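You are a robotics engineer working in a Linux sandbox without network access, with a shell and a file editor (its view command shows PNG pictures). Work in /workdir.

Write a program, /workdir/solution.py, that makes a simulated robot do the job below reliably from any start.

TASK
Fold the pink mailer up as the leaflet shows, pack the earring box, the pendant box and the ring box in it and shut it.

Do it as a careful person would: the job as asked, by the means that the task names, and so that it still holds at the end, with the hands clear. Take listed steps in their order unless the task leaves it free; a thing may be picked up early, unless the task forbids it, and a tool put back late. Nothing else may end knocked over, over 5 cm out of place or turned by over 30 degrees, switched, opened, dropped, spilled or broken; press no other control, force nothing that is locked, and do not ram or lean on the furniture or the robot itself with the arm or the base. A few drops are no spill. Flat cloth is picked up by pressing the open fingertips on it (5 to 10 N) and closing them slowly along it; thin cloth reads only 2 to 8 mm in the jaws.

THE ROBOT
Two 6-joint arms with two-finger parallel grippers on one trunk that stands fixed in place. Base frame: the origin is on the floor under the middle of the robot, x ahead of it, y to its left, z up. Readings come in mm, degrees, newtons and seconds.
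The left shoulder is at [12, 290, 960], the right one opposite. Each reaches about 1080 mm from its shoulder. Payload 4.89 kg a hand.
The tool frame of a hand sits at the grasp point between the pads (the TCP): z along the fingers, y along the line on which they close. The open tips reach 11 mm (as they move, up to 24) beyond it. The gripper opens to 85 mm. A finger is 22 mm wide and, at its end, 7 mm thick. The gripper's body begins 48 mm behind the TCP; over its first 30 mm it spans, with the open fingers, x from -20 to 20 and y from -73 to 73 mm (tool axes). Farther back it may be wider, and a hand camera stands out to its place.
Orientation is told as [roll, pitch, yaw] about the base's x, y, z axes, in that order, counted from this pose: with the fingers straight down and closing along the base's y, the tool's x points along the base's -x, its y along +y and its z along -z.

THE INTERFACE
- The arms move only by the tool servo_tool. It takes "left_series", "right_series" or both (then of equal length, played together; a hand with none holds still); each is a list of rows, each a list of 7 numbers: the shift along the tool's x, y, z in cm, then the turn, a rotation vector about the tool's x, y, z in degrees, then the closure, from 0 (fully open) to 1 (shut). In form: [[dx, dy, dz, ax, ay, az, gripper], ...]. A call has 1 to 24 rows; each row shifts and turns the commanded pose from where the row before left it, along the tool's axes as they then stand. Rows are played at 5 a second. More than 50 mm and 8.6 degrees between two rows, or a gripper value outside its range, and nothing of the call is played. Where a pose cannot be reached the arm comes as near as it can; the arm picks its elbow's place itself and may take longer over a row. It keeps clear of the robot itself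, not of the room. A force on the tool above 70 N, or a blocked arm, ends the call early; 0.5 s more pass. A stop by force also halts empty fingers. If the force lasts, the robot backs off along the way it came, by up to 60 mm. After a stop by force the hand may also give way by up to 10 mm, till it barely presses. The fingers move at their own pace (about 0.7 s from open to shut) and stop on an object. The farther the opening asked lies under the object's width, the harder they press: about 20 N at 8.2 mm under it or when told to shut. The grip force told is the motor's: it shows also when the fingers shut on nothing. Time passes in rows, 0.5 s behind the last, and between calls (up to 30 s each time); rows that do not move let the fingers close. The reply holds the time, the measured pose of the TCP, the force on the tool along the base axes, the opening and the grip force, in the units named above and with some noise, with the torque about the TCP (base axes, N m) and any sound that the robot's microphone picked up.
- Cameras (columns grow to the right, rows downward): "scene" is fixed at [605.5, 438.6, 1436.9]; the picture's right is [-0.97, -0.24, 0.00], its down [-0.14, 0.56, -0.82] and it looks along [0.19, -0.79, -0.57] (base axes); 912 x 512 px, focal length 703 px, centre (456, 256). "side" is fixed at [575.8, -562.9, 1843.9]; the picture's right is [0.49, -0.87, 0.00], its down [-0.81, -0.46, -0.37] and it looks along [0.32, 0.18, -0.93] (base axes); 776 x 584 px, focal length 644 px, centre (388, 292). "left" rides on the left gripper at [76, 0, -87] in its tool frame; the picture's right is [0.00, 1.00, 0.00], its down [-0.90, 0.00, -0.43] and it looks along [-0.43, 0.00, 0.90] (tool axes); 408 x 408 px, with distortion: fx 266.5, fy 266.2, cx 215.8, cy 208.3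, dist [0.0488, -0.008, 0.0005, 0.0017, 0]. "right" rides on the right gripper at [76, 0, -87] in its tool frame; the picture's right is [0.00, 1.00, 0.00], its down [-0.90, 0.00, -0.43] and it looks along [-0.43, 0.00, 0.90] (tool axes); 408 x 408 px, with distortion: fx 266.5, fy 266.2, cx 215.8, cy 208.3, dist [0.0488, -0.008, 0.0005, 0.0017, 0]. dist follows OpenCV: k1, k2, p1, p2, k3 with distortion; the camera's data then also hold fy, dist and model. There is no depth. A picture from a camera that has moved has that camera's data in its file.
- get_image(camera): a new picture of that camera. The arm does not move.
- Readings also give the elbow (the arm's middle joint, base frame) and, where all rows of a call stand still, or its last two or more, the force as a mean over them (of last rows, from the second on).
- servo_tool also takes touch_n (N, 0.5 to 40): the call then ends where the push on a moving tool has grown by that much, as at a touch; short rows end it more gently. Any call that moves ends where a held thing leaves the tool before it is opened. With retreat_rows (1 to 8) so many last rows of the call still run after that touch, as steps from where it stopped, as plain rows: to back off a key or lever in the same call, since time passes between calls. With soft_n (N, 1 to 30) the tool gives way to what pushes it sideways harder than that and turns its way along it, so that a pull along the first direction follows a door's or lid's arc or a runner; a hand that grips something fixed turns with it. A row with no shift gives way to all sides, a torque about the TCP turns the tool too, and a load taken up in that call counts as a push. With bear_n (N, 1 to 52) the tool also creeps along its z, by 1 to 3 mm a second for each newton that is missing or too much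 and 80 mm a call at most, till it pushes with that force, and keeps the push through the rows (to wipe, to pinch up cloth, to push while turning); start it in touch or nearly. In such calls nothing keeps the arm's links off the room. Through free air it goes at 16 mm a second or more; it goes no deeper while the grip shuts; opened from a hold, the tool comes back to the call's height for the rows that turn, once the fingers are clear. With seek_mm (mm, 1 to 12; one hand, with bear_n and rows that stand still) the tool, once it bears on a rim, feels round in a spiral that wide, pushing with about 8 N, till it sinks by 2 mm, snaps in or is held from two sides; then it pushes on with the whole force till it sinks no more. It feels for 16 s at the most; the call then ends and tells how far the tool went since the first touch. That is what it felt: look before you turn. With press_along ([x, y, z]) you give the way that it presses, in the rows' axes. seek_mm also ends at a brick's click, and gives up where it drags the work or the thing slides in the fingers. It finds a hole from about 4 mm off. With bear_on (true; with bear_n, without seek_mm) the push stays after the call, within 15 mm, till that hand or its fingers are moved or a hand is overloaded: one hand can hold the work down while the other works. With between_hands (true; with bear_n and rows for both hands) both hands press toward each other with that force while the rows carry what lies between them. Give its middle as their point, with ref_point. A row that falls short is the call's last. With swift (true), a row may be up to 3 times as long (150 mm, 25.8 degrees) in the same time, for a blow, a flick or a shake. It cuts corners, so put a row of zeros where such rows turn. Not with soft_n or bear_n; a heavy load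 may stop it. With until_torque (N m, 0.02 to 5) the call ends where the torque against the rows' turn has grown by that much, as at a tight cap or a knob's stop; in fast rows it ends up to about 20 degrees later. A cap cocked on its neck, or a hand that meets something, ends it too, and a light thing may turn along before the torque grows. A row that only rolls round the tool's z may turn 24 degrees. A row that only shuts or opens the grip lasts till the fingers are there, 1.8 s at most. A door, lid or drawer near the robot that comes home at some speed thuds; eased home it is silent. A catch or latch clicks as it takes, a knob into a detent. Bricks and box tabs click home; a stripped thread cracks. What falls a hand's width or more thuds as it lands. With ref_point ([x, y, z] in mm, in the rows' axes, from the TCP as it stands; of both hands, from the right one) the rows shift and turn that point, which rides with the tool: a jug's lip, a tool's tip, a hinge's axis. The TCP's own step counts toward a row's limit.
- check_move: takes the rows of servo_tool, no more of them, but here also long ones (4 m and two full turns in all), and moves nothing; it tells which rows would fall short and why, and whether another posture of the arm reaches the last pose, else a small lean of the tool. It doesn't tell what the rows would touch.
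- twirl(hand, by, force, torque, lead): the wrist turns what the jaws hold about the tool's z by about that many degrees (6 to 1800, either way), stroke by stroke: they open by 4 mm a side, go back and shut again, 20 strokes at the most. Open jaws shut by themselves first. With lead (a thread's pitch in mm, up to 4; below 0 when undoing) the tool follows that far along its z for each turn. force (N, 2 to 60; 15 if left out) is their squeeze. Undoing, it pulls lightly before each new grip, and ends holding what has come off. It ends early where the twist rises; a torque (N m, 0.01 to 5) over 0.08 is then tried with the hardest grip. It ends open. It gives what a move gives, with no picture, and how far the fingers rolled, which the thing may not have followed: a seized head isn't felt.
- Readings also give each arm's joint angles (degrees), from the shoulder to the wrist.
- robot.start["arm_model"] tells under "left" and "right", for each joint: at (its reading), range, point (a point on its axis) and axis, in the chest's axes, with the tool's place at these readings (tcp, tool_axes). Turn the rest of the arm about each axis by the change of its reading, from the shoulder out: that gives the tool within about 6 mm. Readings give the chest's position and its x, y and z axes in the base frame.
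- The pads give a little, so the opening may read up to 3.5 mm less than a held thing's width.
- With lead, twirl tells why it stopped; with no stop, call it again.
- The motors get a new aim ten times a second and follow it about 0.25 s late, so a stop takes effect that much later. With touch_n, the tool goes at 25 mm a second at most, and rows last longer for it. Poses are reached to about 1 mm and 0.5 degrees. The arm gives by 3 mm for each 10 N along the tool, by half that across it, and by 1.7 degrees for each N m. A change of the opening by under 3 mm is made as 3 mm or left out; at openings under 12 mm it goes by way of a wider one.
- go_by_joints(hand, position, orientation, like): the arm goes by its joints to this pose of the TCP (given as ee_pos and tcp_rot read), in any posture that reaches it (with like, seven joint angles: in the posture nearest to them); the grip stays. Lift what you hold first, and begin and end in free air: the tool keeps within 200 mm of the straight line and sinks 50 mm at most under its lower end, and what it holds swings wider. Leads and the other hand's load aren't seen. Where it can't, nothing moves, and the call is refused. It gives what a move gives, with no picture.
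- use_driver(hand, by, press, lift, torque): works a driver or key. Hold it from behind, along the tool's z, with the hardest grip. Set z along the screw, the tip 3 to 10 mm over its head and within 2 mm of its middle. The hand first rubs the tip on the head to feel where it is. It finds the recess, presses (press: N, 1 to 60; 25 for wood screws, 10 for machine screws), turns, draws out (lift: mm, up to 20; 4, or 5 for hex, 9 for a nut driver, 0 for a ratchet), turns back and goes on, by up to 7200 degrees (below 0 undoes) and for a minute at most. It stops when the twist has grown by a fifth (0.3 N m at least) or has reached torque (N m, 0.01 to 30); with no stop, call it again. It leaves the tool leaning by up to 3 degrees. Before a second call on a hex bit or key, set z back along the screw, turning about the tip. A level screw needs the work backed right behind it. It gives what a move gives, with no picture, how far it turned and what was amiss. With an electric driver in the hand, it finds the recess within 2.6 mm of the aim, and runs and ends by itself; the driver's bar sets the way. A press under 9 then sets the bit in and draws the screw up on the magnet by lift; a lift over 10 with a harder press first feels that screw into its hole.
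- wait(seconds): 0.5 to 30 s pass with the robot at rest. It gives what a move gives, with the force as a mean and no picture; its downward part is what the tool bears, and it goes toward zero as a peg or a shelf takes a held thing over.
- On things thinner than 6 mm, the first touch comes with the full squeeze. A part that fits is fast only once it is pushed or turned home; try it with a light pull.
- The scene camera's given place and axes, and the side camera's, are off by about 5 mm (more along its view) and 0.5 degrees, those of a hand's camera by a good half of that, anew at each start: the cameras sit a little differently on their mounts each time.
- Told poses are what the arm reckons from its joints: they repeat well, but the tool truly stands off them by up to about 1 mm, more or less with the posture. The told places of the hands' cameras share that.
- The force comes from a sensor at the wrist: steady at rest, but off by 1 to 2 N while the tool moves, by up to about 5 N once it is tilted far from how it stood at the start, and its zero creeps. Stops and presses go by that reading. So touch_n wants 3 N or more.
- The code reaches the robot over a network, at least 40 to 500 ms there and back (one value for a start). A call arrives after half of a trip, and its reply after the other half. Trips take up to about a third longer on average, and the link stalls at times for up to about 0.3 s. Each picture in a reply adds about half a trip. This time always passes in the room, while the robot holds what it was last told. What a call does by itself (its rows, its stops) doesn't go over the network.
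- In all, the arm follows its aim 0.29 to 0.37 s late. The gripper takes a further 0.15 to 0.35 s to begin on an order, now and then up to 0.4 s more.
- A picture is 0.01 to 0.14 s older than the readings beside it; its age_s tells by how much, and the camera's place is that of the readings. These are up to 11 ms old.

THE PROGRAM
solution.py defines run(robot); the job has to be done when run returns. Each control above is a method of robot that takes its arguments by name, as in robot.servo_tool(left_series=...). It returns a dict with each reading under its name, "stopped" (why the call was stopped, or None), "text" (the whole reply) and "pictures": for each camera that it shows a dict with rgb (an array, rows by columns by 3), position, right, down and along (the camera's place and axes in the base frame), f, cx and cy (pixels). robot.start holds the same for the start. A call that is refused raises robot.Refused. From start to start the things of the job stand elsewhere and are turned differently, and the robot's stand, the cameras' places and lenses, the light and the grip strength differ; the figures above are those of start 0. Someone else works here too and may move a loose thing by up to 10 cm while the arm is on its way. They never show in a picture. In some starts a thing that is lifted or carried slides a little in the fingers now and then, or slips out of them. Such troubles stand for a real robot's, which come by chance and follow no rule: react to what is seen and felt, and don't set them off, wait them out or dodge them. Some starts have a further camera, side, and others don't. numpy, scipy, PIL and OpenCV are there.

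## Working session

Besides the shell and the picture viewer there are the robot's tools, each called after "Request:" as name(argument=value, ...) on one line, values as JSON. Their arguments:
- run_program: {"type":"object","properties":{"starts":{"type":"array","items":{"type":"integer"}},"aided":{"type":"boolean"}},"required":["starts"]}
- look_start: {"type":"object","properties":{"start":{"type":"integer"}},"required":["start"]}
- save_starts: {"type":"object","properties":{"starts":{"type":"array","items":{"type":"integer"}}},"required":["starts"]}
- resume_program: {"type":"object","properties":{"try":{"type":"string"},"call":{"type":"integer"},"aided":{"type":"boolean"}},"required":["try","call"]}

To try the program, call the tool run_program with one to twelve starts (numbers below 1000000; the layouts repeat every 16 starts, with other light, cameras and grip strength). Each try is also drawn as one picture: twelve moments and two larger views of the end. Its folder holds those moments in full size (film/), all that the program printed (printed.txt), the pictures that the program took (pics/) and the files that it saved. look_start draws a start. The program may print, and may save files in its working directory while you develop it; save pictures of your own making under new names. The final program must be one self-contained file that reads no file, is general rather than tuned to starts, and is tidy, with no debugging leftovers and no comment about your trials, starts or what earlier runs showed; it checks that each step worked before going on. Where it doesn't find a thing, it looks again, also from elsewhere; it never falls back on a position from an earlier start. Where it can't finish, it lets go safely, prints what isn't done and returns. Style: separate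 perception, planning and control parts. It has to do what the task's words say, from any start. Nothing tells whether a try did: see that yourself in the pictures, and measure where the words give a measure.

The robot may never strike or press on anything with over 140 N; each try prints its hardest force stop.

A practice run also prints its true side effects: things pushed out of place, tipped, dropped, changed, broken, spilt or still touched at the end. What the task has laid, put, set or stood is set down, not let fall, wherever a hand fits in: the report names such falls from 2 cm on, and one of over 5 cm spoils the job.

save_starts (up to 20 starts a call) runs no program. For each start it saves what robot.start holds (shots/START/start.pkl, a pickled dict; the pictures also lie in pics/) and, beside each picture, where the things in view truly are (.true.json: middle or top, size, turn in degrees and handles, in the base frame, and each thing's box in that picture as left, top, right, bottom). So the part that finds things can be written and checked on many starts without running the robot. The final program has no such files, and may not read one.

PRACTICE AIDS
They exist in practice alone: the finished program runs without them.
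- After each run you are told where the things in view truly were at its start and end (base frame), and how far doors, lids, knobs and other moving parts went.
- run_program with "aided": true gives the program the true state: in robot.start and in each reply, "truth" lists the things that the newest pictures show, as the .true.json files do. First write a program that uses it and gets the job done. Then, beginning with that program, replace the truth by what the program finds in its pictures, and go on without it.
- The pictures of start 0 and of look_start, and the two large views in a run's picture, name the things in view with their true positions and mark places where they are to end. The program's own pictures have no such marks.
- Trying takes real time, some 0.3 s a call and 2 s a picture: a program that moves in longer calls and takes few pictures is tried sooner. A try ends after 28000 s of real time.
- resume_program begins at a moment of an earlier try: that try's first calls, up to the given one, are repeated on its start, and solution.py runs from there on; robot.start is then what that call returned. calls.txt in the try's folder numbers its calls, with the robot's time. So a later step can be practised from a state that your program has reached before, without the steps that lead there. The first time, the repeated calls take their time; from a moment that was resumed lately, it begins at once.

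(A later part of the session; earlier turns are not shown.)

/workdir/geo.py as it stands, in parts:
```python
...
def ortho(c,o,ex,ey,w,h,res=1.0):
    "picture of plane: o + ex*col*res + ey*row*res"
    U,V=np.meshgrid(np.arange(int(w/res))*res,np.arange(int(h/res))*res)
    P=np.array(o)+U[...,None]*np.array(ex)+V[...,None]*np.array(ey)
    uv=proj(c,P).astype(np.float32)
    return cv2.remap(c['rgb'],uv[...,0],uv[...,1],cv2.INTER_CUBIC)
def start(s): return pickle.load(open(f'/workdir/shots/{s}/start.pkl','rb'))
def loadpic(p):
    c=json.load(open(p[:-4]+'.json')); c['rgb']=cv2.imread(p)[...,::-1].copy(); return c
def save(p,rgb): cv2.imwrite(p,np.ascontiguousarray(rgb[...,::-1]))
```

Request:
run_program(starts=[0], aided=true)

```text
start 0: the program ran to its end; ended at 34 s after 43 calls; force stops 0; side effects: none; picture: runs/003_start0/film.png
truly, at the start (base frame, mm): pink mailer middle [824.0, -364.0, 741.0], turned -86.0 degrees; earring box middle [960.0, -184.0, 750.0], turned 140.0 degrees; pink mailer inside top [828.0, -364.0, 743.0], turned -86.0 degrees; pendant box middle [887.0, -96.0, 749.0], turned 177.0 degrees; ring box middle [795.0, -104.0, 752.0], turned 12.0 degrees; polish jar middle [755.0, 15.0, 760.0], turned -90.0 degrees; cleaner bottle middle [755.0, -42.0, 773.0], turned -90.0 degrees; pink mailer front wall middle [751.0, -370.0, 741.0], turned to 0.0 degrees (shut 90.0, open 0.0); pink mailer right front ear middle [760.0, -470.0, 741.0], turned to -0.0 degrees (shut 90.0, open 0.0); pink mailer left front ear middle [744.0, -269.0, 741.0], turned to -0.0 degrees (shut 90.0, open 0.0); wax stick middle [813.0, 15.0, 763.0], turned -90.0 degrees; ear back tin middle [817.0, -42.0, 760.0], turned -90.0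 degrees; dusting brush middle [865.0, 15.0, 772.0], turned -90.0 degrees; pink mailer right outer wall middle [832.0, -472.0, 741.0], turned to -0.0 degrees (shut 90.0, open 0.0); pink mailer left outer wall middle [815.0, -257.0, 741.0], turned to -0.0 degrees (shut 90.0, open 0.0); pink mailer right wall top middle [834.0, -499.0, 741.0], turned to -0.0 degrees (shut 90.0, open 0.0)
truly, at the end (base frame, mm): pink mailer middle [824.0, -364.0, 741.0], turned -86.0 degrees; earring box middle [960.0, -184.0, 750.0], turned 140.0 degrees; pink mailer inside top [828.0, -364.0, 743.0], turned -86.0 degrees; pendant box middle [887.0, -96.0, 749.0], turned 177.0 degrees; ring box middle [795.0, -104.0, 752.0], turned 12.0 degrees; mailer leaflet middle [1109.0, -672.0, 873.0], turned -89.0 degrees; polish jar middle [755.0, 15.0, 760.0], turned -90.0 degrees; pink mailer right inner wall middle [836.0, -525.0, 741.0], turned to 0.0 degrees (shut 90.0, open 0.0); cleaner bottle middle [755.0, -42.0, 773.0], turned -90.0 degrees; pink mailer right wall top middle [834.0, -499.0, 741.0], turned to -0.0 degrees (shut 90.0, open 0.0); pink mailer right lid wing middle [975.0, -442.0, 741.0], turned to 0.0 degrees (shut 90.0, open 0.0); pink mailer right back ear middle [903.0, -459.0, 741.0], turned to 0.0 degrees (shut 90.0, open 0.0); wax stick middle [813.0, 15.0, 763.0], turned -90.0 degrees; pink mailer right outer wall middle [832.0, -472.0, 741.0], turned to -0.0 degrees (shut 90.0, open 0.0); ear back tin middle [817.0, -42.0, 760.0], turned -90.0 degrees; dusting brush middle [865.0, 15.0, 772.0], turned -90.0 degrees
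truly, parts that move: pink mailer front wall turns from 90 (shut) to 0 (open) degrees: 0 at the start, 0 to 0 on the way, 0 at the end; pink mailer right front ear turns from 90 (shut) to 0 (open) degrees: -0 at the start, -0 to -0 on the way, -0 at the end; pink mailer left front ear turns from 90 (shut) to 0 (open) degrees: -0 at the start, -0 to -0 on the way, -0 at the end; pink mailer right outer wall turns from 90 (shut) to 0 (open) degrees: -0 at the start, -0 to -0 on the way, -0 at the end; pink mailer left outer wall turns from 90 (shut) to 0 (open) degrees: -0 at the start, -0 to -0 on the way, -0 at the end; pink mailer right wall top turns from 90 (shut) to 0 (open) degrees: -0 at the start, -0 to -0 on the way, -0 at the end; pink mailer right inner wall turns from 90 (shut) to 0 (open) degrees: 0 at the start, 0 to 0 on the way, 0 at the end; pink mailer left wall top turns from 90 (shut) to 0 (open) degrees: -0 at the start, -0 to -0 on the way, -0 at the end
 850. -500. 1000.] err [0.1 0.7 0.9] ang 0.1 F [0.5, -0.5, 0.4] open 85.1 None
t: 20.6
left_ee_pos: [552.1, 96.7, 997.7]
left_tcp_rot: [0.0, 0.0, 0.0]
left_contact_force: [0.0, -1.0, 0.1]
left_torque: [0.15, -0.01, 0.0]
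left_opening: 85.1
left_grip_force: 0.0
left_joint angles: [20.1, 14.2, 0.0, 95.5, 109.7, 90.0, 20.2]
left_elbow: [156.3, 376.9, 1372.0]
right_ee_pos: [981.2, 
right want [1116.6 -525.   989.6] err [-135.4   13.4    5.2] ang 23.14 F [-0.1, -0.5, -0.1] open 85.1 None
t: 21.7
left_ee_pos: [552.2, 96.6, 997.7]
left_tcp_rot: [0.0, 0.0, 0.0]
left_contact_force: [0.0, -1.0, -0.1]
left_torque: [0.14, -0.02, 0.0]
left_opening: 85.1
left_grip_force: 0.1
left_joint angles: [20.1, 14.2, 0.0, 95.5, 109.7, 90.0, 20.2]
left_elbow: [156.3, 376.9, 1372.0]
right_ee_pos: [989.8,
right want [1116.6 -625.   989.6] err [-126.8  105.9    4.7] ang 21.14 F [0.7, 1.4, 0.3] open 85.1 None
t: 23.7
left_ee_pos: [552.1, 96.8, 997.7]
left_tcp_rot: [0.0, 0.0, 0.0]
left_contact_force: [0.0, -0.7, -0.1]
left_torque: [0.11, 0.0, 0.0]
left_opening: 85.1
left_grip_force: 0.0
left_joint angles: [20.1, 14.2, 0.0, 95.5, 109.7, 90.0, 20.2]
left_elbow: [156.0, 378.0, 1372.1]
right_ee_pos: [994.4, -
right want [1116.6 -725.   989.6] err [-122.2  196.2    4.1] ang 20.05 F [1.0, 0.5, -0.6] open 85.1 None
t: 24.9
left_ee_pos: [552.2, 96.6, 997.7]
left_tcp_rot: [0.0, 0.0, 0.0]
left_contact_force: [-0.3, -0.9, -0.3]
left_torque: [0.12, -0.04, 0.0]
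left_opening: 85.1
left_grip_force: 0.1
left_joint angles: [20.1, 14.2, 0.0, 95.5, 109.7, 90.0, 20.2]
left_elbow: [156.2, 377.0, 1372.0]
right_ee_pos: [999.4
right want [1116.6 -820.   989.6] err [-117.2  272.     3.2] ang 18.34 F [1.0, -0.7, 0.2] open 85.1 None
t: 26.7
left_ee_pos: [552.2, 96.5, 997.6]
left_tcp_rot: [0.0, 0.0, 0.0]
left_contact_force: [-0.6, -1.0, -0.1]
left_torque: [0.14, -0.08, 0.0]
left_opening: 85.1
left_grip_force: 0.0
left_joint angles: [20.2, 14.2, 0.0, 95.5, 109.7, 90.0, 20.2]
left_elbow: [156.2, 377.0, 1372.0]
right_ee_pos: [1033.
right want [1071.6 -725.   914.6] err [-38.5  89.   38.8] ang 8.95 F [-0.1, 0.1, 0.3] open 85.1 None
right want [1071.6 -625.   914.6] err [-0.6  1.1  0.4] ang 0.22 F [1.2, -0.9, 0.0] open 85.1 None
right want [1071.6 -525.   914.6] err [ 0.1  0.3 -0.3] ang 0.11 F [0.5, -1.1, -0.1] open 85.1 None
right want [1026.6 -580.   839.6] err [-0.1  0.3 -0. ] ang 0.19 F [0.9, 0.2, -0.2] open 85.1 None
right want [1026.6 -780.   839.6] err [-0.3  1.   0.8] ang 0.11 F [1.0, -0.4, -0.4] open 85.1 None
```

```bash
cd /workdir; grep -h want runs/003_start0/printed.txt | cut -c1-110| head -9; python3 -c "
import json
for k,t in json.load(open('runs/003_start0/T.json')).items():
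    if 'mailer' in k: t.pop('box',0); print(t)
"; python3 -c "
from geo import *
fs=sorted(glob.glob('runs/003_start0/pics/*right.png'))[15:]+sorted(glob.glob('runs/002_start0/pics/*right.png'))[6:]
ims=[cv2.imread(f)[::-1,::-1] for f in fs]
ims=[cv2.resize(ims[i],None,fx=1.5,fy=1.5,interpolation=cv2.INTER_CUBIC) for i in (0,1,3,4,5,6)]
cv2.imwrite('pics/a.png',np.vstack([np.hstack(ims[i:i+3]) for i in range(0,len(ims),3)]))
"
```

```text
right want [ 650. -400.  950.] err [ 0.9  0.1 -0.2] ang 0.1 F [0.3, -0.9, 0.4] open 85.1 None
right want [ 805.1 -440.   823.3] err [ 0.1 -0.6 -0. ] ang 0.23 F [0.6, -0.3, 0.2] open 85.1 None
right want [ 795.1 -280.   823.3] err [ 0.8 -0.4 -0.1] ang 0.1 F [0.2, -1.0, 0.1] open 85.1 None
right want [ 875.1 -450.   823.3] err [ 0.3 -0.1  0.3] ang 0.29 F [-0.8, -0.2, 0.1] open 85.1 None
right want [ 865.1 -280.   823.3] err [ 1.  -1.2 -0.2] ang 0.22 F [-0.2, -1.3, 0.3] open 85.1 None
right want [ 945.1 -290.   823.3] err [-39.    3.9  -0.7] ang 0.22 F [0.3, -1.2, 0.0] open 85.1 None
right want [ 955.1 -420.   823.3] err [-46.2 122.2  -1.2] ang 0.49 F [0.1, 0.2, 0.0] open 85.1 None
right want [1015.1 -350.   823.3] err [-104.9   51.7   -0.7] ang 0.75 F [0.0, 0.2, -0.3] open 85.1 None
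right want [ 850. -500. 1000.] err [0.1 0.7 0.9] ang 0.1 F [0.5, -0.5, 0.4] open 85.1 None
{'name': 'pink mailer', 'centre': [824.0, -364.0, 741.0], 'size': [166.0, 98.0, 3.0], 'yaw': -86.0, 'tilt': 0, 'foot_top_z': [740.0, 743.0]}
{'name': 'pink mailer inside', 'top': [828.0, -364.0, 743.0], 'size': [122.0, 71.0], 'yaw': -86.0}
{'name': 'pink mailer right outer wall', 'centre': [832.0, -472.0, 741.0], 'moves': 'turns', 'axis': [-1.0, -0.08, 0.0], 'pivot': [830.0, -447.0, 741.0], 'now': -0.0, 'shut_open': [90.0, 0.0]}
{'name': 'pink mailer right front ear', 'centre': [760.0, -470.0, 741.0], 'handles': [[765.0, -486.0, 741.0]], 'moves': 'turns', 'axis': [-1.0, -0.08, 0.0], 'pivot': [756.0, -450.0, 741.0], 'now': -0.0, 'shut_open': [90.0, 0.0]}
{'name': 'pink mailer right wall top', 'centre': [834.0, -499.0, 741.0], 'moves': 'turns', 'axis': [-1.0, -0.08, 0.0], 'pivot': [834.0, -495.0, 741.0], 'now': -0.0, 'shut_open': [90.0, 0.0]}
{'name': 'pink mailer front wall', 'centre': [751.0, -370.0, 741.0], 'moves': 'turns', 'axis': [-0.08, 1.0, 0.0], 'pivot': [775.0, -368.0, 741.0], 'now': 0.0, 'shut_open': [90.0, 0.0]}
{'name': 'pink mailer right inner wall', 'centre': [836.0, -525.0, 741.0], 'handles': [[837.0, -541.0, 741.0]], 'moves': 'turns', 'axis': [-1.0, -0.08, 0.0], 'pivot': [834.0, -502.0, 741.0], 'now': 0.0, 'shut_open': [90.0, 0.0]}
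{'name': 'pink mailer right back ear', 'centre': [903.0, -459.0, 741.0], 'handles': [[900.0, -476.0, 741.0]], 'moves': 'turns', 'axis': [-1.0, -0.08, 0.0], 'pivot': [903.0, -438.0, 741.0], 'now': 0.0, 'shut_open': [90.0, 0.0]}
{'name': 'pink mailer back wall', 'centre': [896.0, -359.0, 741.0], 'moves': 'turns', 'axis': [0.08, -1.0, 0.0], 'pivot': [872.0, -361.0, 741.0], 'now': -0.0, 'shut_open': [90.0, 0.0]}
{'name': 'pink mailer right lid wing', 'centre': [975.0, -442.0, 741.0], 'handles': [[987.0, -455.0, 741.0]], 'moves': 'turns', 'axis': [-1.0, -0.08, 0.0], 'pivot': [971.0, -425.0, 741.0], 'now': 0.0, 'shut_open': [90.0, 0.0]}
{'name': 'pink mailer left front ear', 'centre': [744.0, -269.0, 741.0], 'handles': [[747.0, -253.0, 741.0]], 'moves': 'turns', 'axis': [1.0, 0.08, 0.0], 'pivot': [744.0, -290.0, 741.0], 'now': -0.0, 'shut_open': [90.0, 0.0]}
{'name': 'pink mailer left outer wall', 'centre': [815.0, -257.0, 741.0], 'moves': 'turns', 'axis': [1.0, 0.08, 0.0], 'pivot': [817.0, -281.0, 741.0], 'now': -0.0, 'shut_open': [90.0, 0.0]}
{'name': 'pink mailer lid', 'centre': [968.0, -353.0, 741.0], 'moves': 'turns', 'axis': [0.08, -1.0, 0.0], 'pivot': [920.0, -357.0, 741.0], 'now': -0.0, 'shut_open': [90.0, 0.0]}
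{'name': 'pink mailer left wall top', 'centre': [813.0, -230.0, 741.0], 'moves': 'turns', 'axis': [1.0, 0.08, 0.0], 'pivot': [813.0, -233.0, 741.0], 'now': -0.0, 'shut_open': [90.0, 0.0]}
{'name': 'pink mailer left inner wall', 'centre': [811.0, -203.0, 741.0], 'handles': [[810.0, -188.0, 741.0]], 'moves': 'turns', 'axis': [1.0, 0.08, 0.0], 'pivot': [813.0, -227.0, 741.0], 'now': 0.0, 'shut_open': [90.0, 0.0]}
{'name': 'pink mailer left back ear', 'centre': [887.0, -258.0, 741.0], 'handles': [[882.0, -243.0, 741.0]], 'moves': 'turns', 'axis': [1.0, 0.08, 0.0], 'pivot': [891.0, -279.0, 741.0], 'now': 0.0, 'shut_open': [90.0, 0.0]}
{'name': 'pink mailer left lid wing', 'centre': [962.0, -264.0, 741.0], 'handles': [[971.0, -250.0, 741.0]], 'moves': 'turns', 'axis': [1.0, 0.08, 0.0], 'pivot': [960.0, -282.0, 741.0], 'now': 0.0, 'shut_open': [90.0, 0.0]}
{'name': 'pink mailer tuck flap', 'centre': [1035.0, -348.0, 741.0], 'handles': [[1048.0, -347.0, 741.0]], 'moves': 'turns', 'axis': [0.08, -1.0, 0.0], 'pivot': [1015.0, -350.0, 741.0], 'now': -0.0, 'shut_open': [90.0, 0.0]}
{'name': 'mailer leaflet', 'centre': [1109.0, -672.0, 873.0], 'size': [420.0, 193.0, 265.0], 'yaw': -89.0, 'tilt': 0, 'foot_top_z': [740.0, 1005.0]}
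```

View /workdir/pics/a.png

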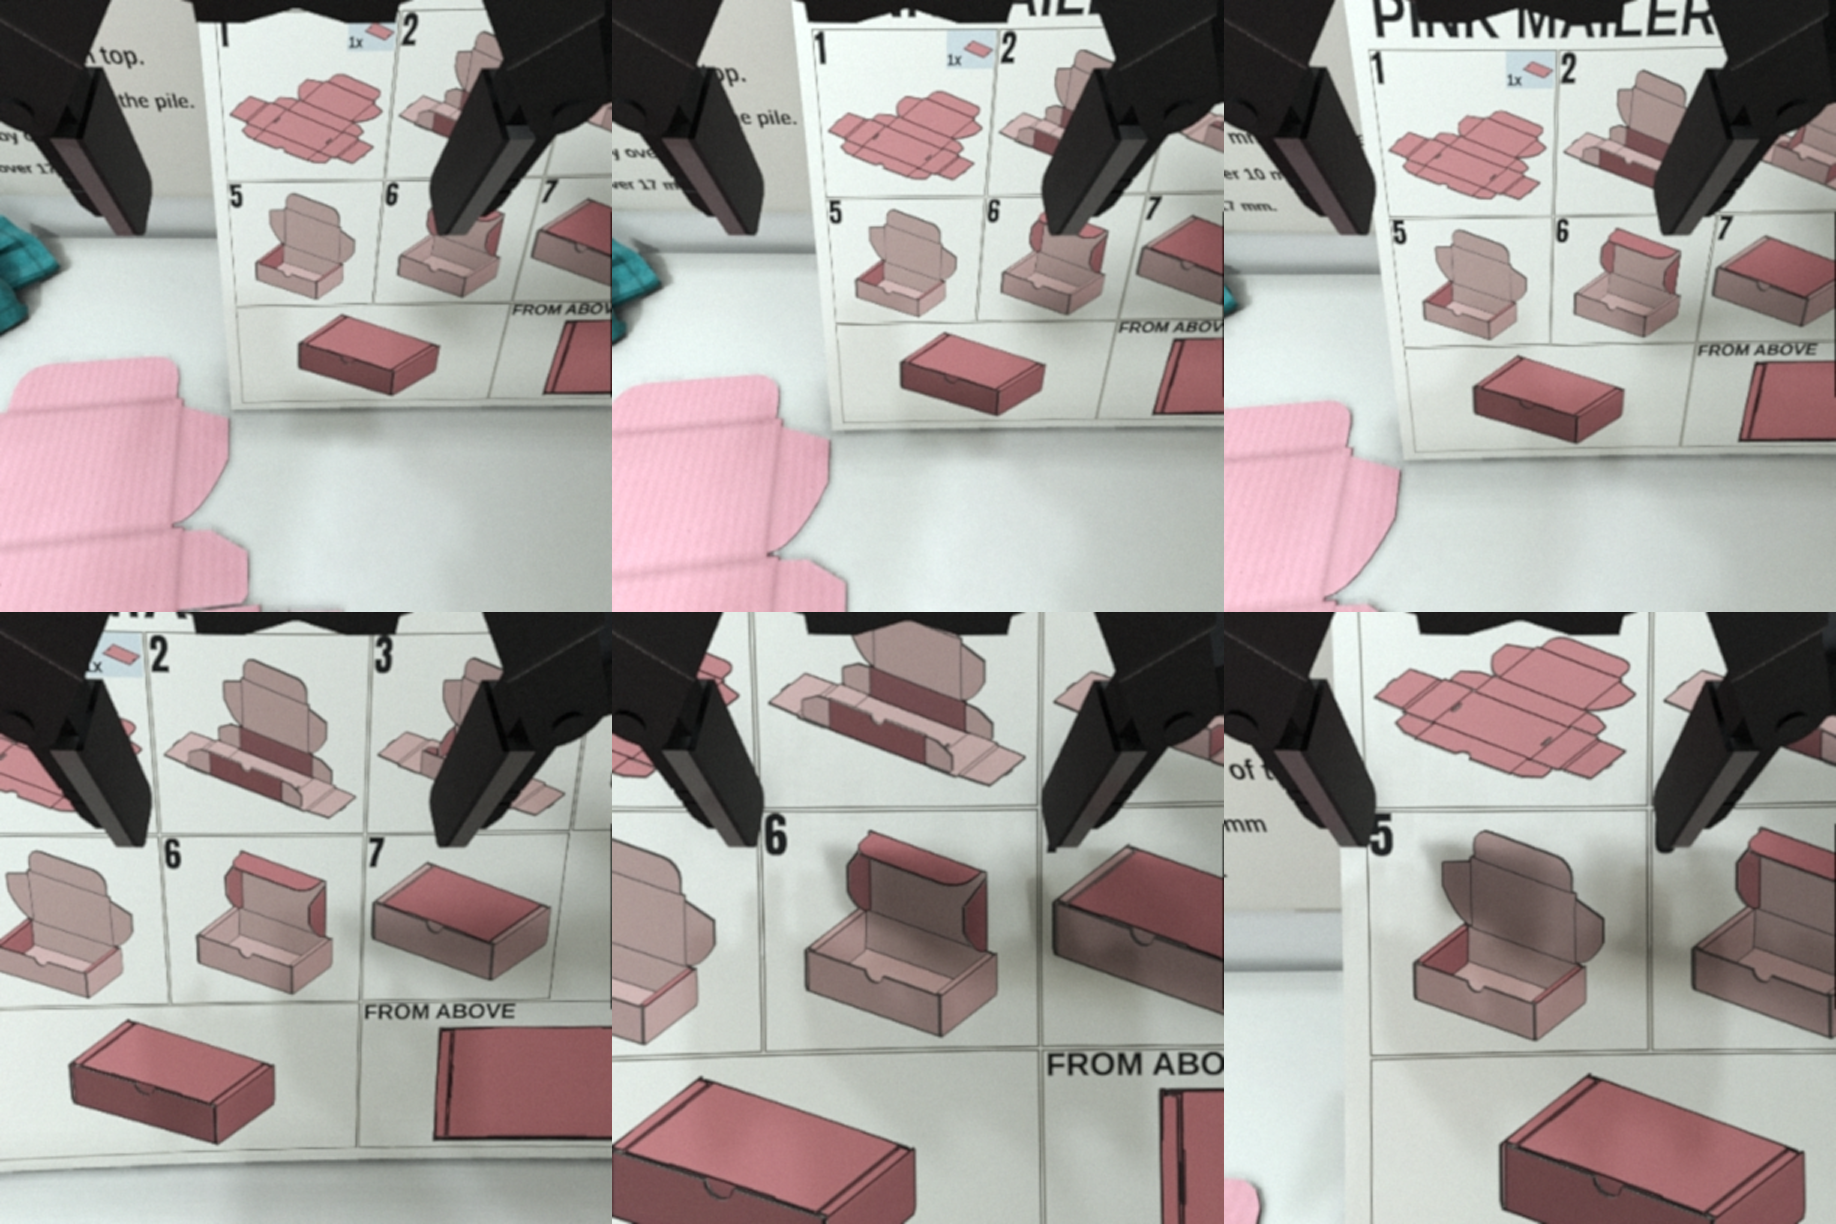

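```bash
cd /workdir; python3 -c "
from geo import *
fs=sorted(glob.glob('runs/003_start0/pics/*right.png'))[1:14:2]
yaw=np.radians(-85.6); ex=np.array([np.cos(yaw),np.sin(yaw),0]); ey=np.array([-ex[1],ex[0],0])
c0=np.array([824,-364.3,743.0]); res=0.25
o=c0-200*ex+245*ey
acc=0;ws=0
for f in fs+[sorted(glob.glob('runs/002_start0/pics/*right.png'))[1]]:
    c=loadpic(f); im=ortho(c,o,ex,-ey,400,355,res).astype(float)
    yy,xx=np.mgrid[:408,:408]; w=np.exp(-((xx-215)**2+(yy-170)**2)/2/45**2)*((yy<245)|((abs(xx-215)<88)&(yy<385)))
    if '002_' in f: w=w*1e-4+1e-7*((yy<245)|((abs(xx-215)<88)&(yy<385)))
    c2=dict(c); c2['rgb']=w.astype(np.float32); w=np.maximum(ortho(c2,o,ex,-ey,400,355,res),0)[...,None]
    acc=acc+im*w; ws=ws+w
im=(acc/(ws+1e-20)).clip(0,255).astype(np.uint8)
save('pics/blank_raw.png',im)
im=np.clip((im.astype(float)-100)*1.6,0,255).astype(np.uint8)
for x in range(-200,201,20):
    cv2.line(im,(int((x+200)/res),0),(int((x+200)/res),12),(0,0,255),1); cv2.putText(im,str(x),(int((x+200)/res)-12,26),0,0.45,(0,0,255),1)
for y in range(-100,241,20):
    cv2.line(im,(0,int((245-y)/res)),(12,int((245-y)/res)),(0,0,255),1); cv2.putText(im,str(y),(14,int((245-y)/res)+4),0,0.45,(0,0,255),1)
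save('pics/a.png',im)
"
```

```text
(no output)
```

View /workdir/pics/a.png

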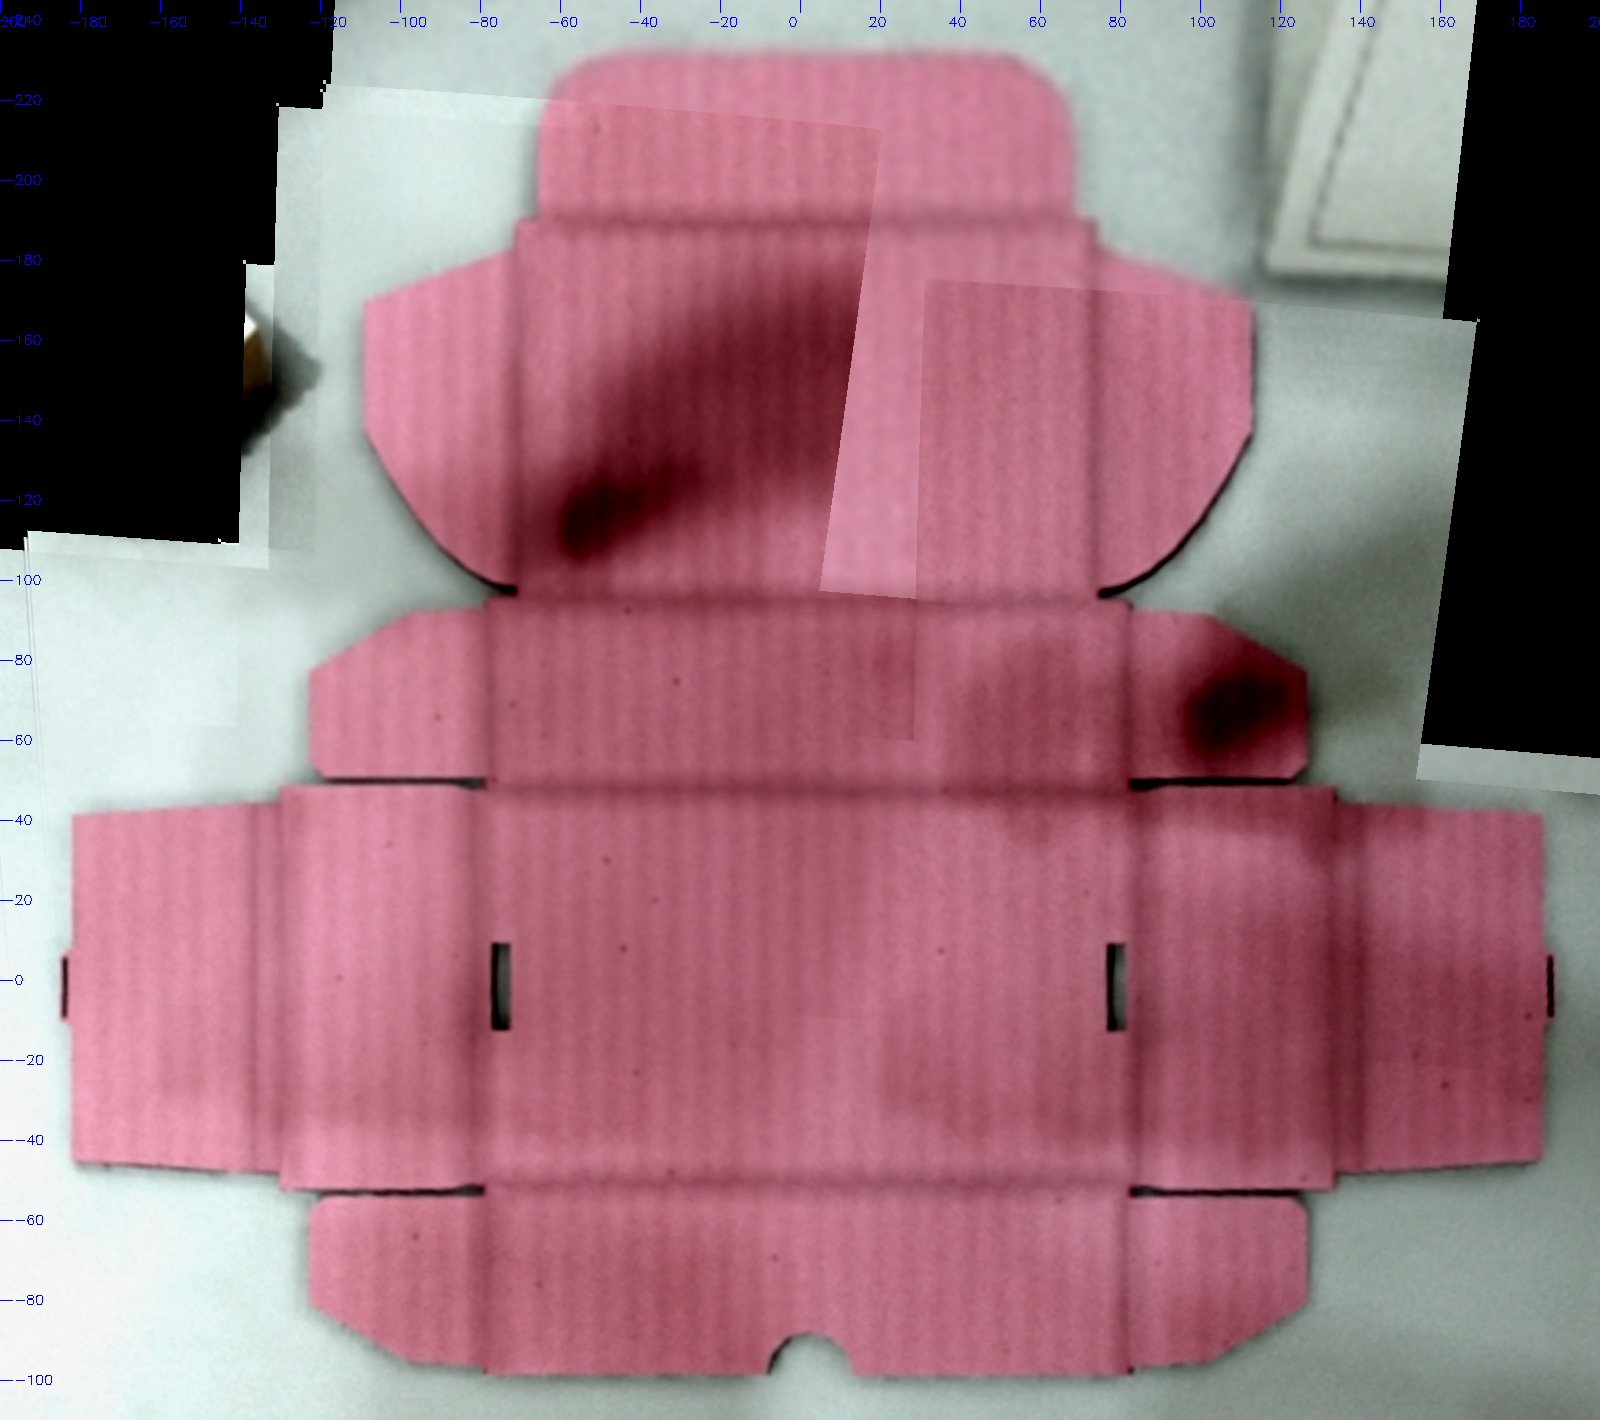

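```bash
cd /workdir
cat > kin.py <<'E'
import numpy as np
from scipy.spatial.transform import Rotation as Rot
def rmat(a,t):
    x,y,z=a; K=np.array([[0,-z,y],[z,0,-x],[-y,x,0]]); return np.eye(3)+np.sin(t)*K+(1-np.cos(t))*K@K
class Arm:
    def __init__(s,start,h):
        m=start['arm_model'][h]; s.idx=[0,1,3,4,5,6]
        C=np.array(start['chest axes']).T; c=np.array(start['chest position'])
        s.at=np.array(m['at'])[s.idx]; s.rng=np.array(m['range'])[s.idx]
        s.pt=np.array(m['point'])[s.idx]@C.T+c; ax=np.array(m['axis'])[s.idx]@C.T; s.ax=ax/np.linalg.norm(ax,axis=1)[:,None]
        s.tcp=C@np.array(m['tcp'])+c; s.R=C@np.array(m['tool_axes']).T
    def fk(s,q):
        R=np.eye(3); t=np.zeros(3); P=[];A=[]
        for i in range(6):
            P.append(R@s.pt[i]+t); A.append(R@s.ax[i]); Q=rmat(s.ax[i],np.radians(q[i]-s.at[i]))
            t=R@(s.pt[i]-Q@s.pt[i])+t; R=R@Q
        return R@s.tcp+t,R@s.R,np.array(P),np.array(A)
    def ik(s,p,R,q=None,it=60):
        q=np.array(s.at if q is None else q,float)
        for _ in range(it):
            x,Q,P,A=s.fk(q); e=np.r_[p-x,300*Rot.from_matrix(R@Q.T).as_rotvec()]
            if np.linalg.norm(e)<0.1: break
            J=np.vstack([np.cross(A,x-P).T,300*A.T])
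            d=np.degrees(np.linalg.solve(J.T@J+200*np.eye(6),J.T@e)); d*=min(1,20/abs(d).max())
            q=np.clip(q+d,s.rng[:,0],s.rng[:,1])
        return q,np.linalg.norm(e)
E
cat > lib.py <<'E'
import numpy as np, cv2, math, json
from scipy.spatial.transform import Rotation as Rot
np.set_printoptions(suppress=True,precision=1,linewidth=150)
R0=np.diag([-1.,1,-1]); Z=np.array([0,0,1.])
def rot(axis,deg):
    a=np.asarray(axis,float); return Rot.from_rotvec(a/np.linalg.norm(a)*np.radians(deg)).as_matrix()
def rpy2R(rpy): return Rot.from_euler('xyz',rpy,degrees=True).as_matrix()@R0
def R2rpy(R): return Rot.from_matrix(R@R0).as_euler('xyz',degrees=True)
def unit(v): v=np.asarray(v,float); return v/np.linalg.norm(v)
def frame(z,x):
    z=unit(z); x=np.asarray(x,float); x=unit(x-z*(x@z)); return np.stack([x,np.cross(z,x),z],1)
def ang(A,B): return np.degrees(Rot.from_matrix(A.T@B).magnitude())
def sind(a): return math.sin(math.radians(a))
def cosd(a): return math.cos(math.radians(a))
class Mf:
    def __init__(s,x,y,yaw):
        s.o=np.array([x,y,740.]); s.yaw=yaw; s.R=rot(Z,yaw); s.ex=s.R[:,0]; s.ey=s.R[:,1]
    def __call__(s,x,y,z=0): return s.o+s.R@np.array([x,y,z],float)
    def v(s,x,y,z=0): return s.R@np.array([x,y,z],float)
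    def inv(s,p): return s.R.T@(np.asarray(p)-s.o)
class Bot:
    def __init__(s,robot):
        s.r=robot; s.last=robot.start; s.cmd={}; s.grip={}; s.T={}; s.n=0; s.quiet=False
        for h in('left','right'):
            s.cmd[h]=s.pose(h); s.grip[h]=float(np.clip(1-s.last[h+'_opening']/85,0,1))
            if s.grip[h]>.97: s.grip[h]=1.
    def pose(s,h): return np.array(s.last[h+'_ee_pos'],float),rpy2R(s.last[h+'_tcp_rot'])
    def F(s,h): return np.array(s.last[h+'_contact_force'])
    def rows(s,h,wps,step,astep):
        p0,Ra=s.cmd[h]; g0=s.grip[h]; out=[]; poses=[]
        for w in wps:
            p=np.asarray(w[0],float); R=Ra if len(w)<2 or w[1] is None else w[1]; g=g0 if len(w)<3 or w[2] is None else w[2]
            rv=Rot.from_matrix(Ra.T@R).as_rotvec()
            n=max(1,math.ceil(np.linalg.norm(p-p0)/step-1e-6),math.ceil(np.degrees(np.linalg.norm(rv))/astep-1e-6))
            for i in range(n):
                Ri=Ra@Rot.from_rotvec(rv*i/n).as_matrix()
                out.append([float(x) for x in [*(Ri.T@(p-p0)/n/10),*np.degrees(rv/n),g]])
                poses.append((p0+(p-p0)*(i+1)/n,Ra@Rot.from_rotvec(rv*(i+1)/n).as_matrix(),g))
            p0,Ra,g0=p,R,g
        return out,poses
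    def path(s,h,wps,step=40,astep=8,**kw):
        rows,poses=s.rows(h,wps,step,astep)
        for i in range(0,len(rows),24):
            s.last=s.r.servo_tool(**{h+'_series':rows[i:i+24]},**kw); s.n+=1
            p,R,g=poses[min(i+24,len(rows))-1]; q,Q=s.pose(h)
            s.grip[h]=g; s.cmd[h]=(p,R)
            note=s.last['text'].split('t: ')[0].strip()+' '+str(s.last['stopped'] or '')
            extra=[l for l in s.last['text'].split('\n') if not l.startswith(('t: ','left','right','chest'))]
            short=np.linalg.norm(q-p)>4 and np.linalg.norm(s.F(h))<4
            if s.last['stopped'] or short or 'bear_n' in kw or 'soft_n' in kw:
                F=Q.T@s.F(h); s.cmd[h]=(q-Q@(F*[.15,.15,.3]) if np.linalg.norm(F)>2 else q,R if ang(Q,R)<1.5 else Q)
            if not s.quiet or short or extra: print(s.n,h[0],p,'e',q-p,round(ang(Q,R),1),'F',s.F(h),'o',s.last[h+'_opening'],'SHORT' if short else '',' '.join(extra)[:150])
            if s.last['stopped'] or short: break
        return s.last
    def go(s,h,p,R=None,g=None,**kw): return s.path(h,[(p,R,g)],**kw)
    def rel(s,h,d,g=None,**kw): return s.go(h,s.cmd[h][0]+np.asarray(d,float),None,g,**kw)
    def hold(s,h,n=3,g=None,**kw): return s.path(h,[(s.cmd[h][0],None,g)]*n,**kw)
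    def see(s,*cams,show=True):
        out={}
        for c in cams or ('side',):
            r=s.r.get_image(camera=c); s.n+=1; s.last=r
            t=r.get('truth',[])
            for x in (t['things'] if isinstance(t,dict) else t): s.T[x['name']]=out[x['name']]=x
        if show:
            m=out.get('pink mailer',{})
            print(s.n,'SEE',m.get('centre'),m.get('yaw'),m.get('tilt'),' '.join(f"{''.join(w[0] for w in k.split()[2:]) if 'lid' != k.split()[-1] else 'lid'}={x['now']:.0f}" for k,x in sorted(out.items()) if 'now' in x))
        return r
    def M(s):
        m=s.T['pink mailer']; return Mf(m['centre'][0],m['centre'][1],m['yaw'])
    def look(s,h,target,dist,along,down):
        Rc=np.array([[0,1,0],[-.9026,0,-.4305],[-.4305,0,.9026]]).T
        a=unit(along); d=np.asarray(down,float); d=unit(d-a*(d@a)); W=np.stack([np.cross(d,a),d,a],1)
        R=W@Rc.T; p=np.asarray(target)-a*dist-R@np.array([76,0,-87])
        s.go(h,p,R); return s.see(h)
E
cat > solution.py <<'E'
import sys,os; sys.path.insert(0,'/workdir')
from lib import *
def run(robot):
    b=Bot(robot); b.see('side'); M=b.M()
    # finger lengths against the bare table
    for g in (0,.5,1):
        b.go('right',[720,-620,780],R0,g); b.hold('right',3)
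        b.go('right',[720,-620,740],touch_n=4); b.hold('right',3)
    b.go('right',[720,-620,800],g=0)
    R=frame(-Z,-M.ey)
    b.go('right',M(0,0,40),R,0)
    b.go('right',M(0,0,0),touch_n=4); b.hold('right',3)
    b.hold('right',3,bear_n=8)
    N=Mf(750,-340,-90); z=b.cmd['right'][0][2]
    b.go('right',N(0,0,z-740),frame(-Z,-N.ey),step=10,astep=2,bear_n=8)
    b.rel('right',[0,0,80]); b.see('side','right')
E

```

```text
(no output)
```

Request:
run_program(starts=[0], aided=true)

```text
start 0: the program ran to its end; ended at 33 s after 22 calls; force stops 0; side effects: none; picture: runs/004_start0/film.png
truly, at the start (base frame, mm): pink mailer middle [824.0, -364.0, 741.0], turned -86.0 degrees; earring box middle [960.0, -184.0, 750.0], turned 140.0 degrees; pink mailer inside top [828.0, -364.0, 743.0], turned -86.0 degrees; pendant box middle [887.0, -96.0, 749.0], turned 177.0 degrees; ring box middle [795.0, -104.0, 752.0], turned 12.0 degrees; polish jar middle [755.0, 15.0, 760.0], turned -90.0 degrees; cleaner bottle middle [755.0, -42.0, 773.0], turned -90.0 degrees; pink mailer front wall middle [751.0, -370.0, 741.0], turned to 0.0 degrees (shut 90.0, open 0.0); pink mailer right front ear middle [760.0, -470.0, 741.0], turned to -0.0 degrees (shut 90.0, open 0.0); pink mailer left front ear middle [744.0, -269.0, 741.0], turned to -0.0 degrees (shut 90.0, open 0.0); wax stick middle [813.0, 15.0, 763.0], turned -90.0 degrees; ear back tin middle [817.0, -42.0, 760.0], turned -90.0 degrees; dusting brush middle [865.0, 15.0, 772.0], turned -90.0 degrees; pink mailer right outer wall middle [832.0, -472.0, 741.0], turned to -0.0 degrees (shut 90.0, open 0.0); pink mailer left outer wall middle [815.0, -257.0, 741.0], turned to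 -0.0 degrees (shut 90.0, open 0.0); pink mailer right wall top middle [834.0, -499.0, 741.0], turned to -0.0 degrees (shut 90.0, open 0.0)
truly, at the end (base frame, mm): pink mailer middle [767.0, -352.0, 741.0], turned -89.0 degrees; earring box middle [960.0, -184.0, 750.0], turned 140.0 degrees; pink mailer inside top [771.0, -351.0, 743.0], turned -89.0 degrees; pendant box middle [887.0, -96.0, 749.0], turned 177.0 degrees; ring box middle [795.0, -104.0, 752.0], turned 12.0 degrees; pink mailer front wall middle [694.0, -353.0, 742.0], turned to 0.2 degrees (shut 90.0, open 0.0); pink mailer back wall middle [840.0, -350.0, 742.0], turned to 0.0 degrees (shut 90.0, open 0.0); pink mailer left outer wall middle [765.0, -244.0, 742.0], turned to 0.2 degrees (shut 90.0, open 0.0); pink mailer left front ear middle [693.0, -252.0, 742.0], turned to 0.5 degrees (shut 90.0, open 0.0); pink mailer right outer wall middle [769.0, -459.0, 742.0], turned to 0.3 degrees (shut 90.0, open 0.0); pink mailer left wall top middle [764.0, -217.0, 742.0], turned to -0.0 degrees (shut 90.0, open 0.0); pink mailer left back ear middle [837.0, -249.0, 742.0], turned to 0.5 degrees (shut 90.0, open 0.0); pink mailer right front ear middle [698.0, -454.0, 742.0], turned to 0.0 degrees (shut 90.0, open 0.0); pink mailer right back ear middle [841.0, -451.0, 742.0], turned to 0.5 degrees (shut 90.0, open 0.0); pink mailer right wall top middle [770.0, -486.0, 742.0], turned to -0.0 degrees (shut 90.0, open 0.0); pink mailer left inner wall middle [764.0, -190.0, 742.0], turned to -0.0 degrees (shut 90.0, open 0.0)
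truly, parts that move: pink mailer front wall turns from 90 (shut) to 0 (open) degrees: 0 at the start, 0 to 0.2 on the way, 0.2 at the end; pink mailer right front ear turns from 90 (shut) to 0 (open) degrees: -0 at the start, -0 to -0 on the way, 0 at the end; pink mailer left front ear turns from 90 (shut) to 0 (open) degrees: -0 at the start, -0 to 0.5 on the way, 0.5 at the end; pink mailer right outer wall turns from 90 (shut) to 0 (open) degrees: -0 at the start, -0 to 0.3 on the way, 0.3 at the end; pink mailer left outer wall turns from 90 (shut) to 0 (open) degrees: -0 at the start, -0 to 0.2 on the way, 0.2 at the end; pink mailer right wall top turns from 90 (shut) to 0 (open) degrees: -0 at the start, -0 to -0 on the way, -0 at the end; pink mailer right inner wall turns from 90 (shut) to 0 (open) degrees: 0 at the start, 0 to 0 on the way, 0 at the end; pink mailer right back ear turns from 90 (shut) to 0 (open) degrees: 0 at the start, 0 to 0.5 on the way, 0.5 at the end
1 SEE [824.0, -364.0, 741.0] -86.0 0 fw=0 lfe=-0 low=-0 rfe=-0 row=-0 rwt=-0
2 r [ 720. -620.  780.] e [ 0.4  0.  -0.3] 0.2 F [0.2 0.  0. ] o 85.1  
3 r [ 720. -620.  780.] e [ 0.2  0.  -0.4] 0.1 F [-0.1 -0.5  0.1] o 85.1  
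4 r [ 720. -620.  740.] e [ 0.7 -0.2 10.2] 0.2 F [ 0.  -0.1  0.5] o 85.1 SHORT stopped in row 1 (right hand): the force on the tool changed by as much as was asked; the commanded pose now lies on the row's line, as far along as t
5 r [ 720.7 -620.2  750.2] e [-0.1  0.   0. ] 0.2 F [ 0.1  0.4 -0.2] o 85.1  
6 r [ 720. -620.  780.] e [-0.6  0.5  0.3] 0.2 F [ 0.1 -1.6  0. ] o 42.3  
7 r [ 720. -620.  780.] e [-0.6  0.5  0.3] 0.2 F [ 0.1 -1.7  0.2] o 42.3  
8 r [ 720. -620.  740.] e [-0.4  0.3 21.3] 0.1 F [ 0.1 -1.   1.7] o 42.3 SHORT stopped in row 1 (right hand): the force on the tool changed by as much as was asked; the commanded pose now lies on the row's line, as far along as t
9 r [ 719.6 -619.7  761.3] e [0.  0.  0.1] 0.2 F [-0.1 -0.8  0.5] o 42.3  
10 r [ 720. -620.  780.] e [0.1 0.2 0.5] 0.2 F [ 0.1 -0.3 -0.4] o 0.0  
11 r [ 720. -620.  780.] e [0.1 0.2 0.5] 0.2 F [ 0.3 -0.2 -0.4] o 0.0  
12 r [ 720. -620.  740.] e [ 0.3  0.2 23.3] 0.2 F [0.4 0.  1.6] o 0.0 SHORT stopped in row 1 (right hand): the force on the tool changed by as much as was asked; the commanded pose now lies on the row's line, as far along as t
13 r [ 720.3 -619.8  763.3] e [0.  0.1 0. ] 0.2 F [-0.1  0.   0.8] o 0.0  
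14 r [ 720. -620.  800.] e [-0.4  0.  -0.1] 0.2 F [0.5 1.3 0.4] o 85.1  
15 r [ 824. -364.  780.] e [ 0.2 -0.4  0. ] 0.2 F [ 0.4 -1.4  0.7] o 85.1  
16 r [ 824. -364.  740.] e [ 0.2 -0.3 13.1] 0.3 F [ 0.6 -0.2  1.6] o 85.1 SHORT stopped in row 1 (right hand): the force on the tool changed by as much as was asked; the commanded pose now lies on the row's line, as far along as t
17 r [ 824.2 -364.3  753.1] e [ 0.  -0.1  0. ] 0.3 F [ 0.1 -0.2  1.3] o 85.1  
18 r [ 824.2 -364.3  753.1] e [ 0.  -0.1 -0.2] 0.3 F [-2.3 -0.4  9.2] o 85.7  
19 r [ 750.  -340.   750.1] e [ 0.7 -0.5  3. ] 0.5 F [ 2.  -0.7  5.8] o 85.7  
20 r [ 750.4 -340.4  831.4] e [-1.1  0.4 -2.1] 0.3 F [0.  0.1 0.3] o 85.1  
22 SEE [767.0, -352.0, 741.0] -89.0 0 bw=0 fw=0 lbe=0 lfe=0 liw=-0 low=0 lwt=-0 rbe=0 rfe=0 row=0 rwt=-0
```

```bash
cd /workdir; python3 - <<'E'
s=open('lib.py').read()
s=s.replace("            short=np.linalg.norm(q-p)>4 and np.linalg.norm(s.F(h))<4\n","            short=np.linalg.norm(q-p)>4 and np.linalg.norm(s.F(h))<4 and not s.last['stopped']\n")
s=s.replace("' '.join(extra)[:150])","' '.join(extra).replace('the force on the tool changed by as much as was asked','TOUCH').split('; the commanded')[0][:250])")
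s+='''
def tilted(azim,tilt,roll=0):
    "fingers point down, leaning `tilt` toward azimuth `azim`; camera on top (roll 0)"
    a=np.array([cosd(azim),sind(azim),0]); return frame(a*sind(tilt)-Z*cosd(tilt),a*cosd(tilt)+Z*sind(tilt))@rot(Z,roll)
def at(p,R,off): return np.asarray(p)-R@np.asarray(off,float)
'''
open('lib.py','w').write(s)
E
cat > solution.py <<'E'
import sys,os; sys.path.insert(0,'/workdir')
from lib import *
def run(robot):
    b=Bot(robot); b.see('right','side'); M=b.M()
    b.go('right',[650,-450,900],R0,1)
    RL=tilted(-90,45)
    b.go('left',[600,-100,950],tilted(-90,0),1)
    b.go('left',at(M(-40,10,60),RL,[-11,0,23.3]),RL,1)
    b.go('left',at(M(-40,10,10),RL,[-11,0,23.3]),RL,1)
    b.go('left',at(M(-40,10,-5),RL,[-11,0,23.3]),touch_n=4)
    b.rel('left',[0,0,-2]); b.hold('left')
    R=frame(-Z,-M.ey)  # camera to the front; finger's narrow side meets the edge
    tip=[-11,0,23.3]
    b.go('right',at(M(40,-103,40),R,tip),R,1)
    b.go('right',at(M(40,-103,8),R,tip),R,1)
    b.go('right',at(M(40,-103,-4),R,tip),touch_n=3)
    z0=M.inv(b.pose('right')[0]+R@tip)[2]; print('z0',z0)
    b.go('right',at(M(40,-103,z0+.5),R,tip))
    b.go('right',at(M(40,-90,z0+.5),R,tip),touch_n=3,step=1)
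    print(M.inv(b.pose('right')[0]+R@tip), b.F('left'))
    b.see('right')
    p=b.cmd['right'][0]
    for i in range(1,5):
        b.go('right',p+M.v(0,1.0*i,3*i),step=1.5); b.see('right')
E

```

```text
(no output)
```

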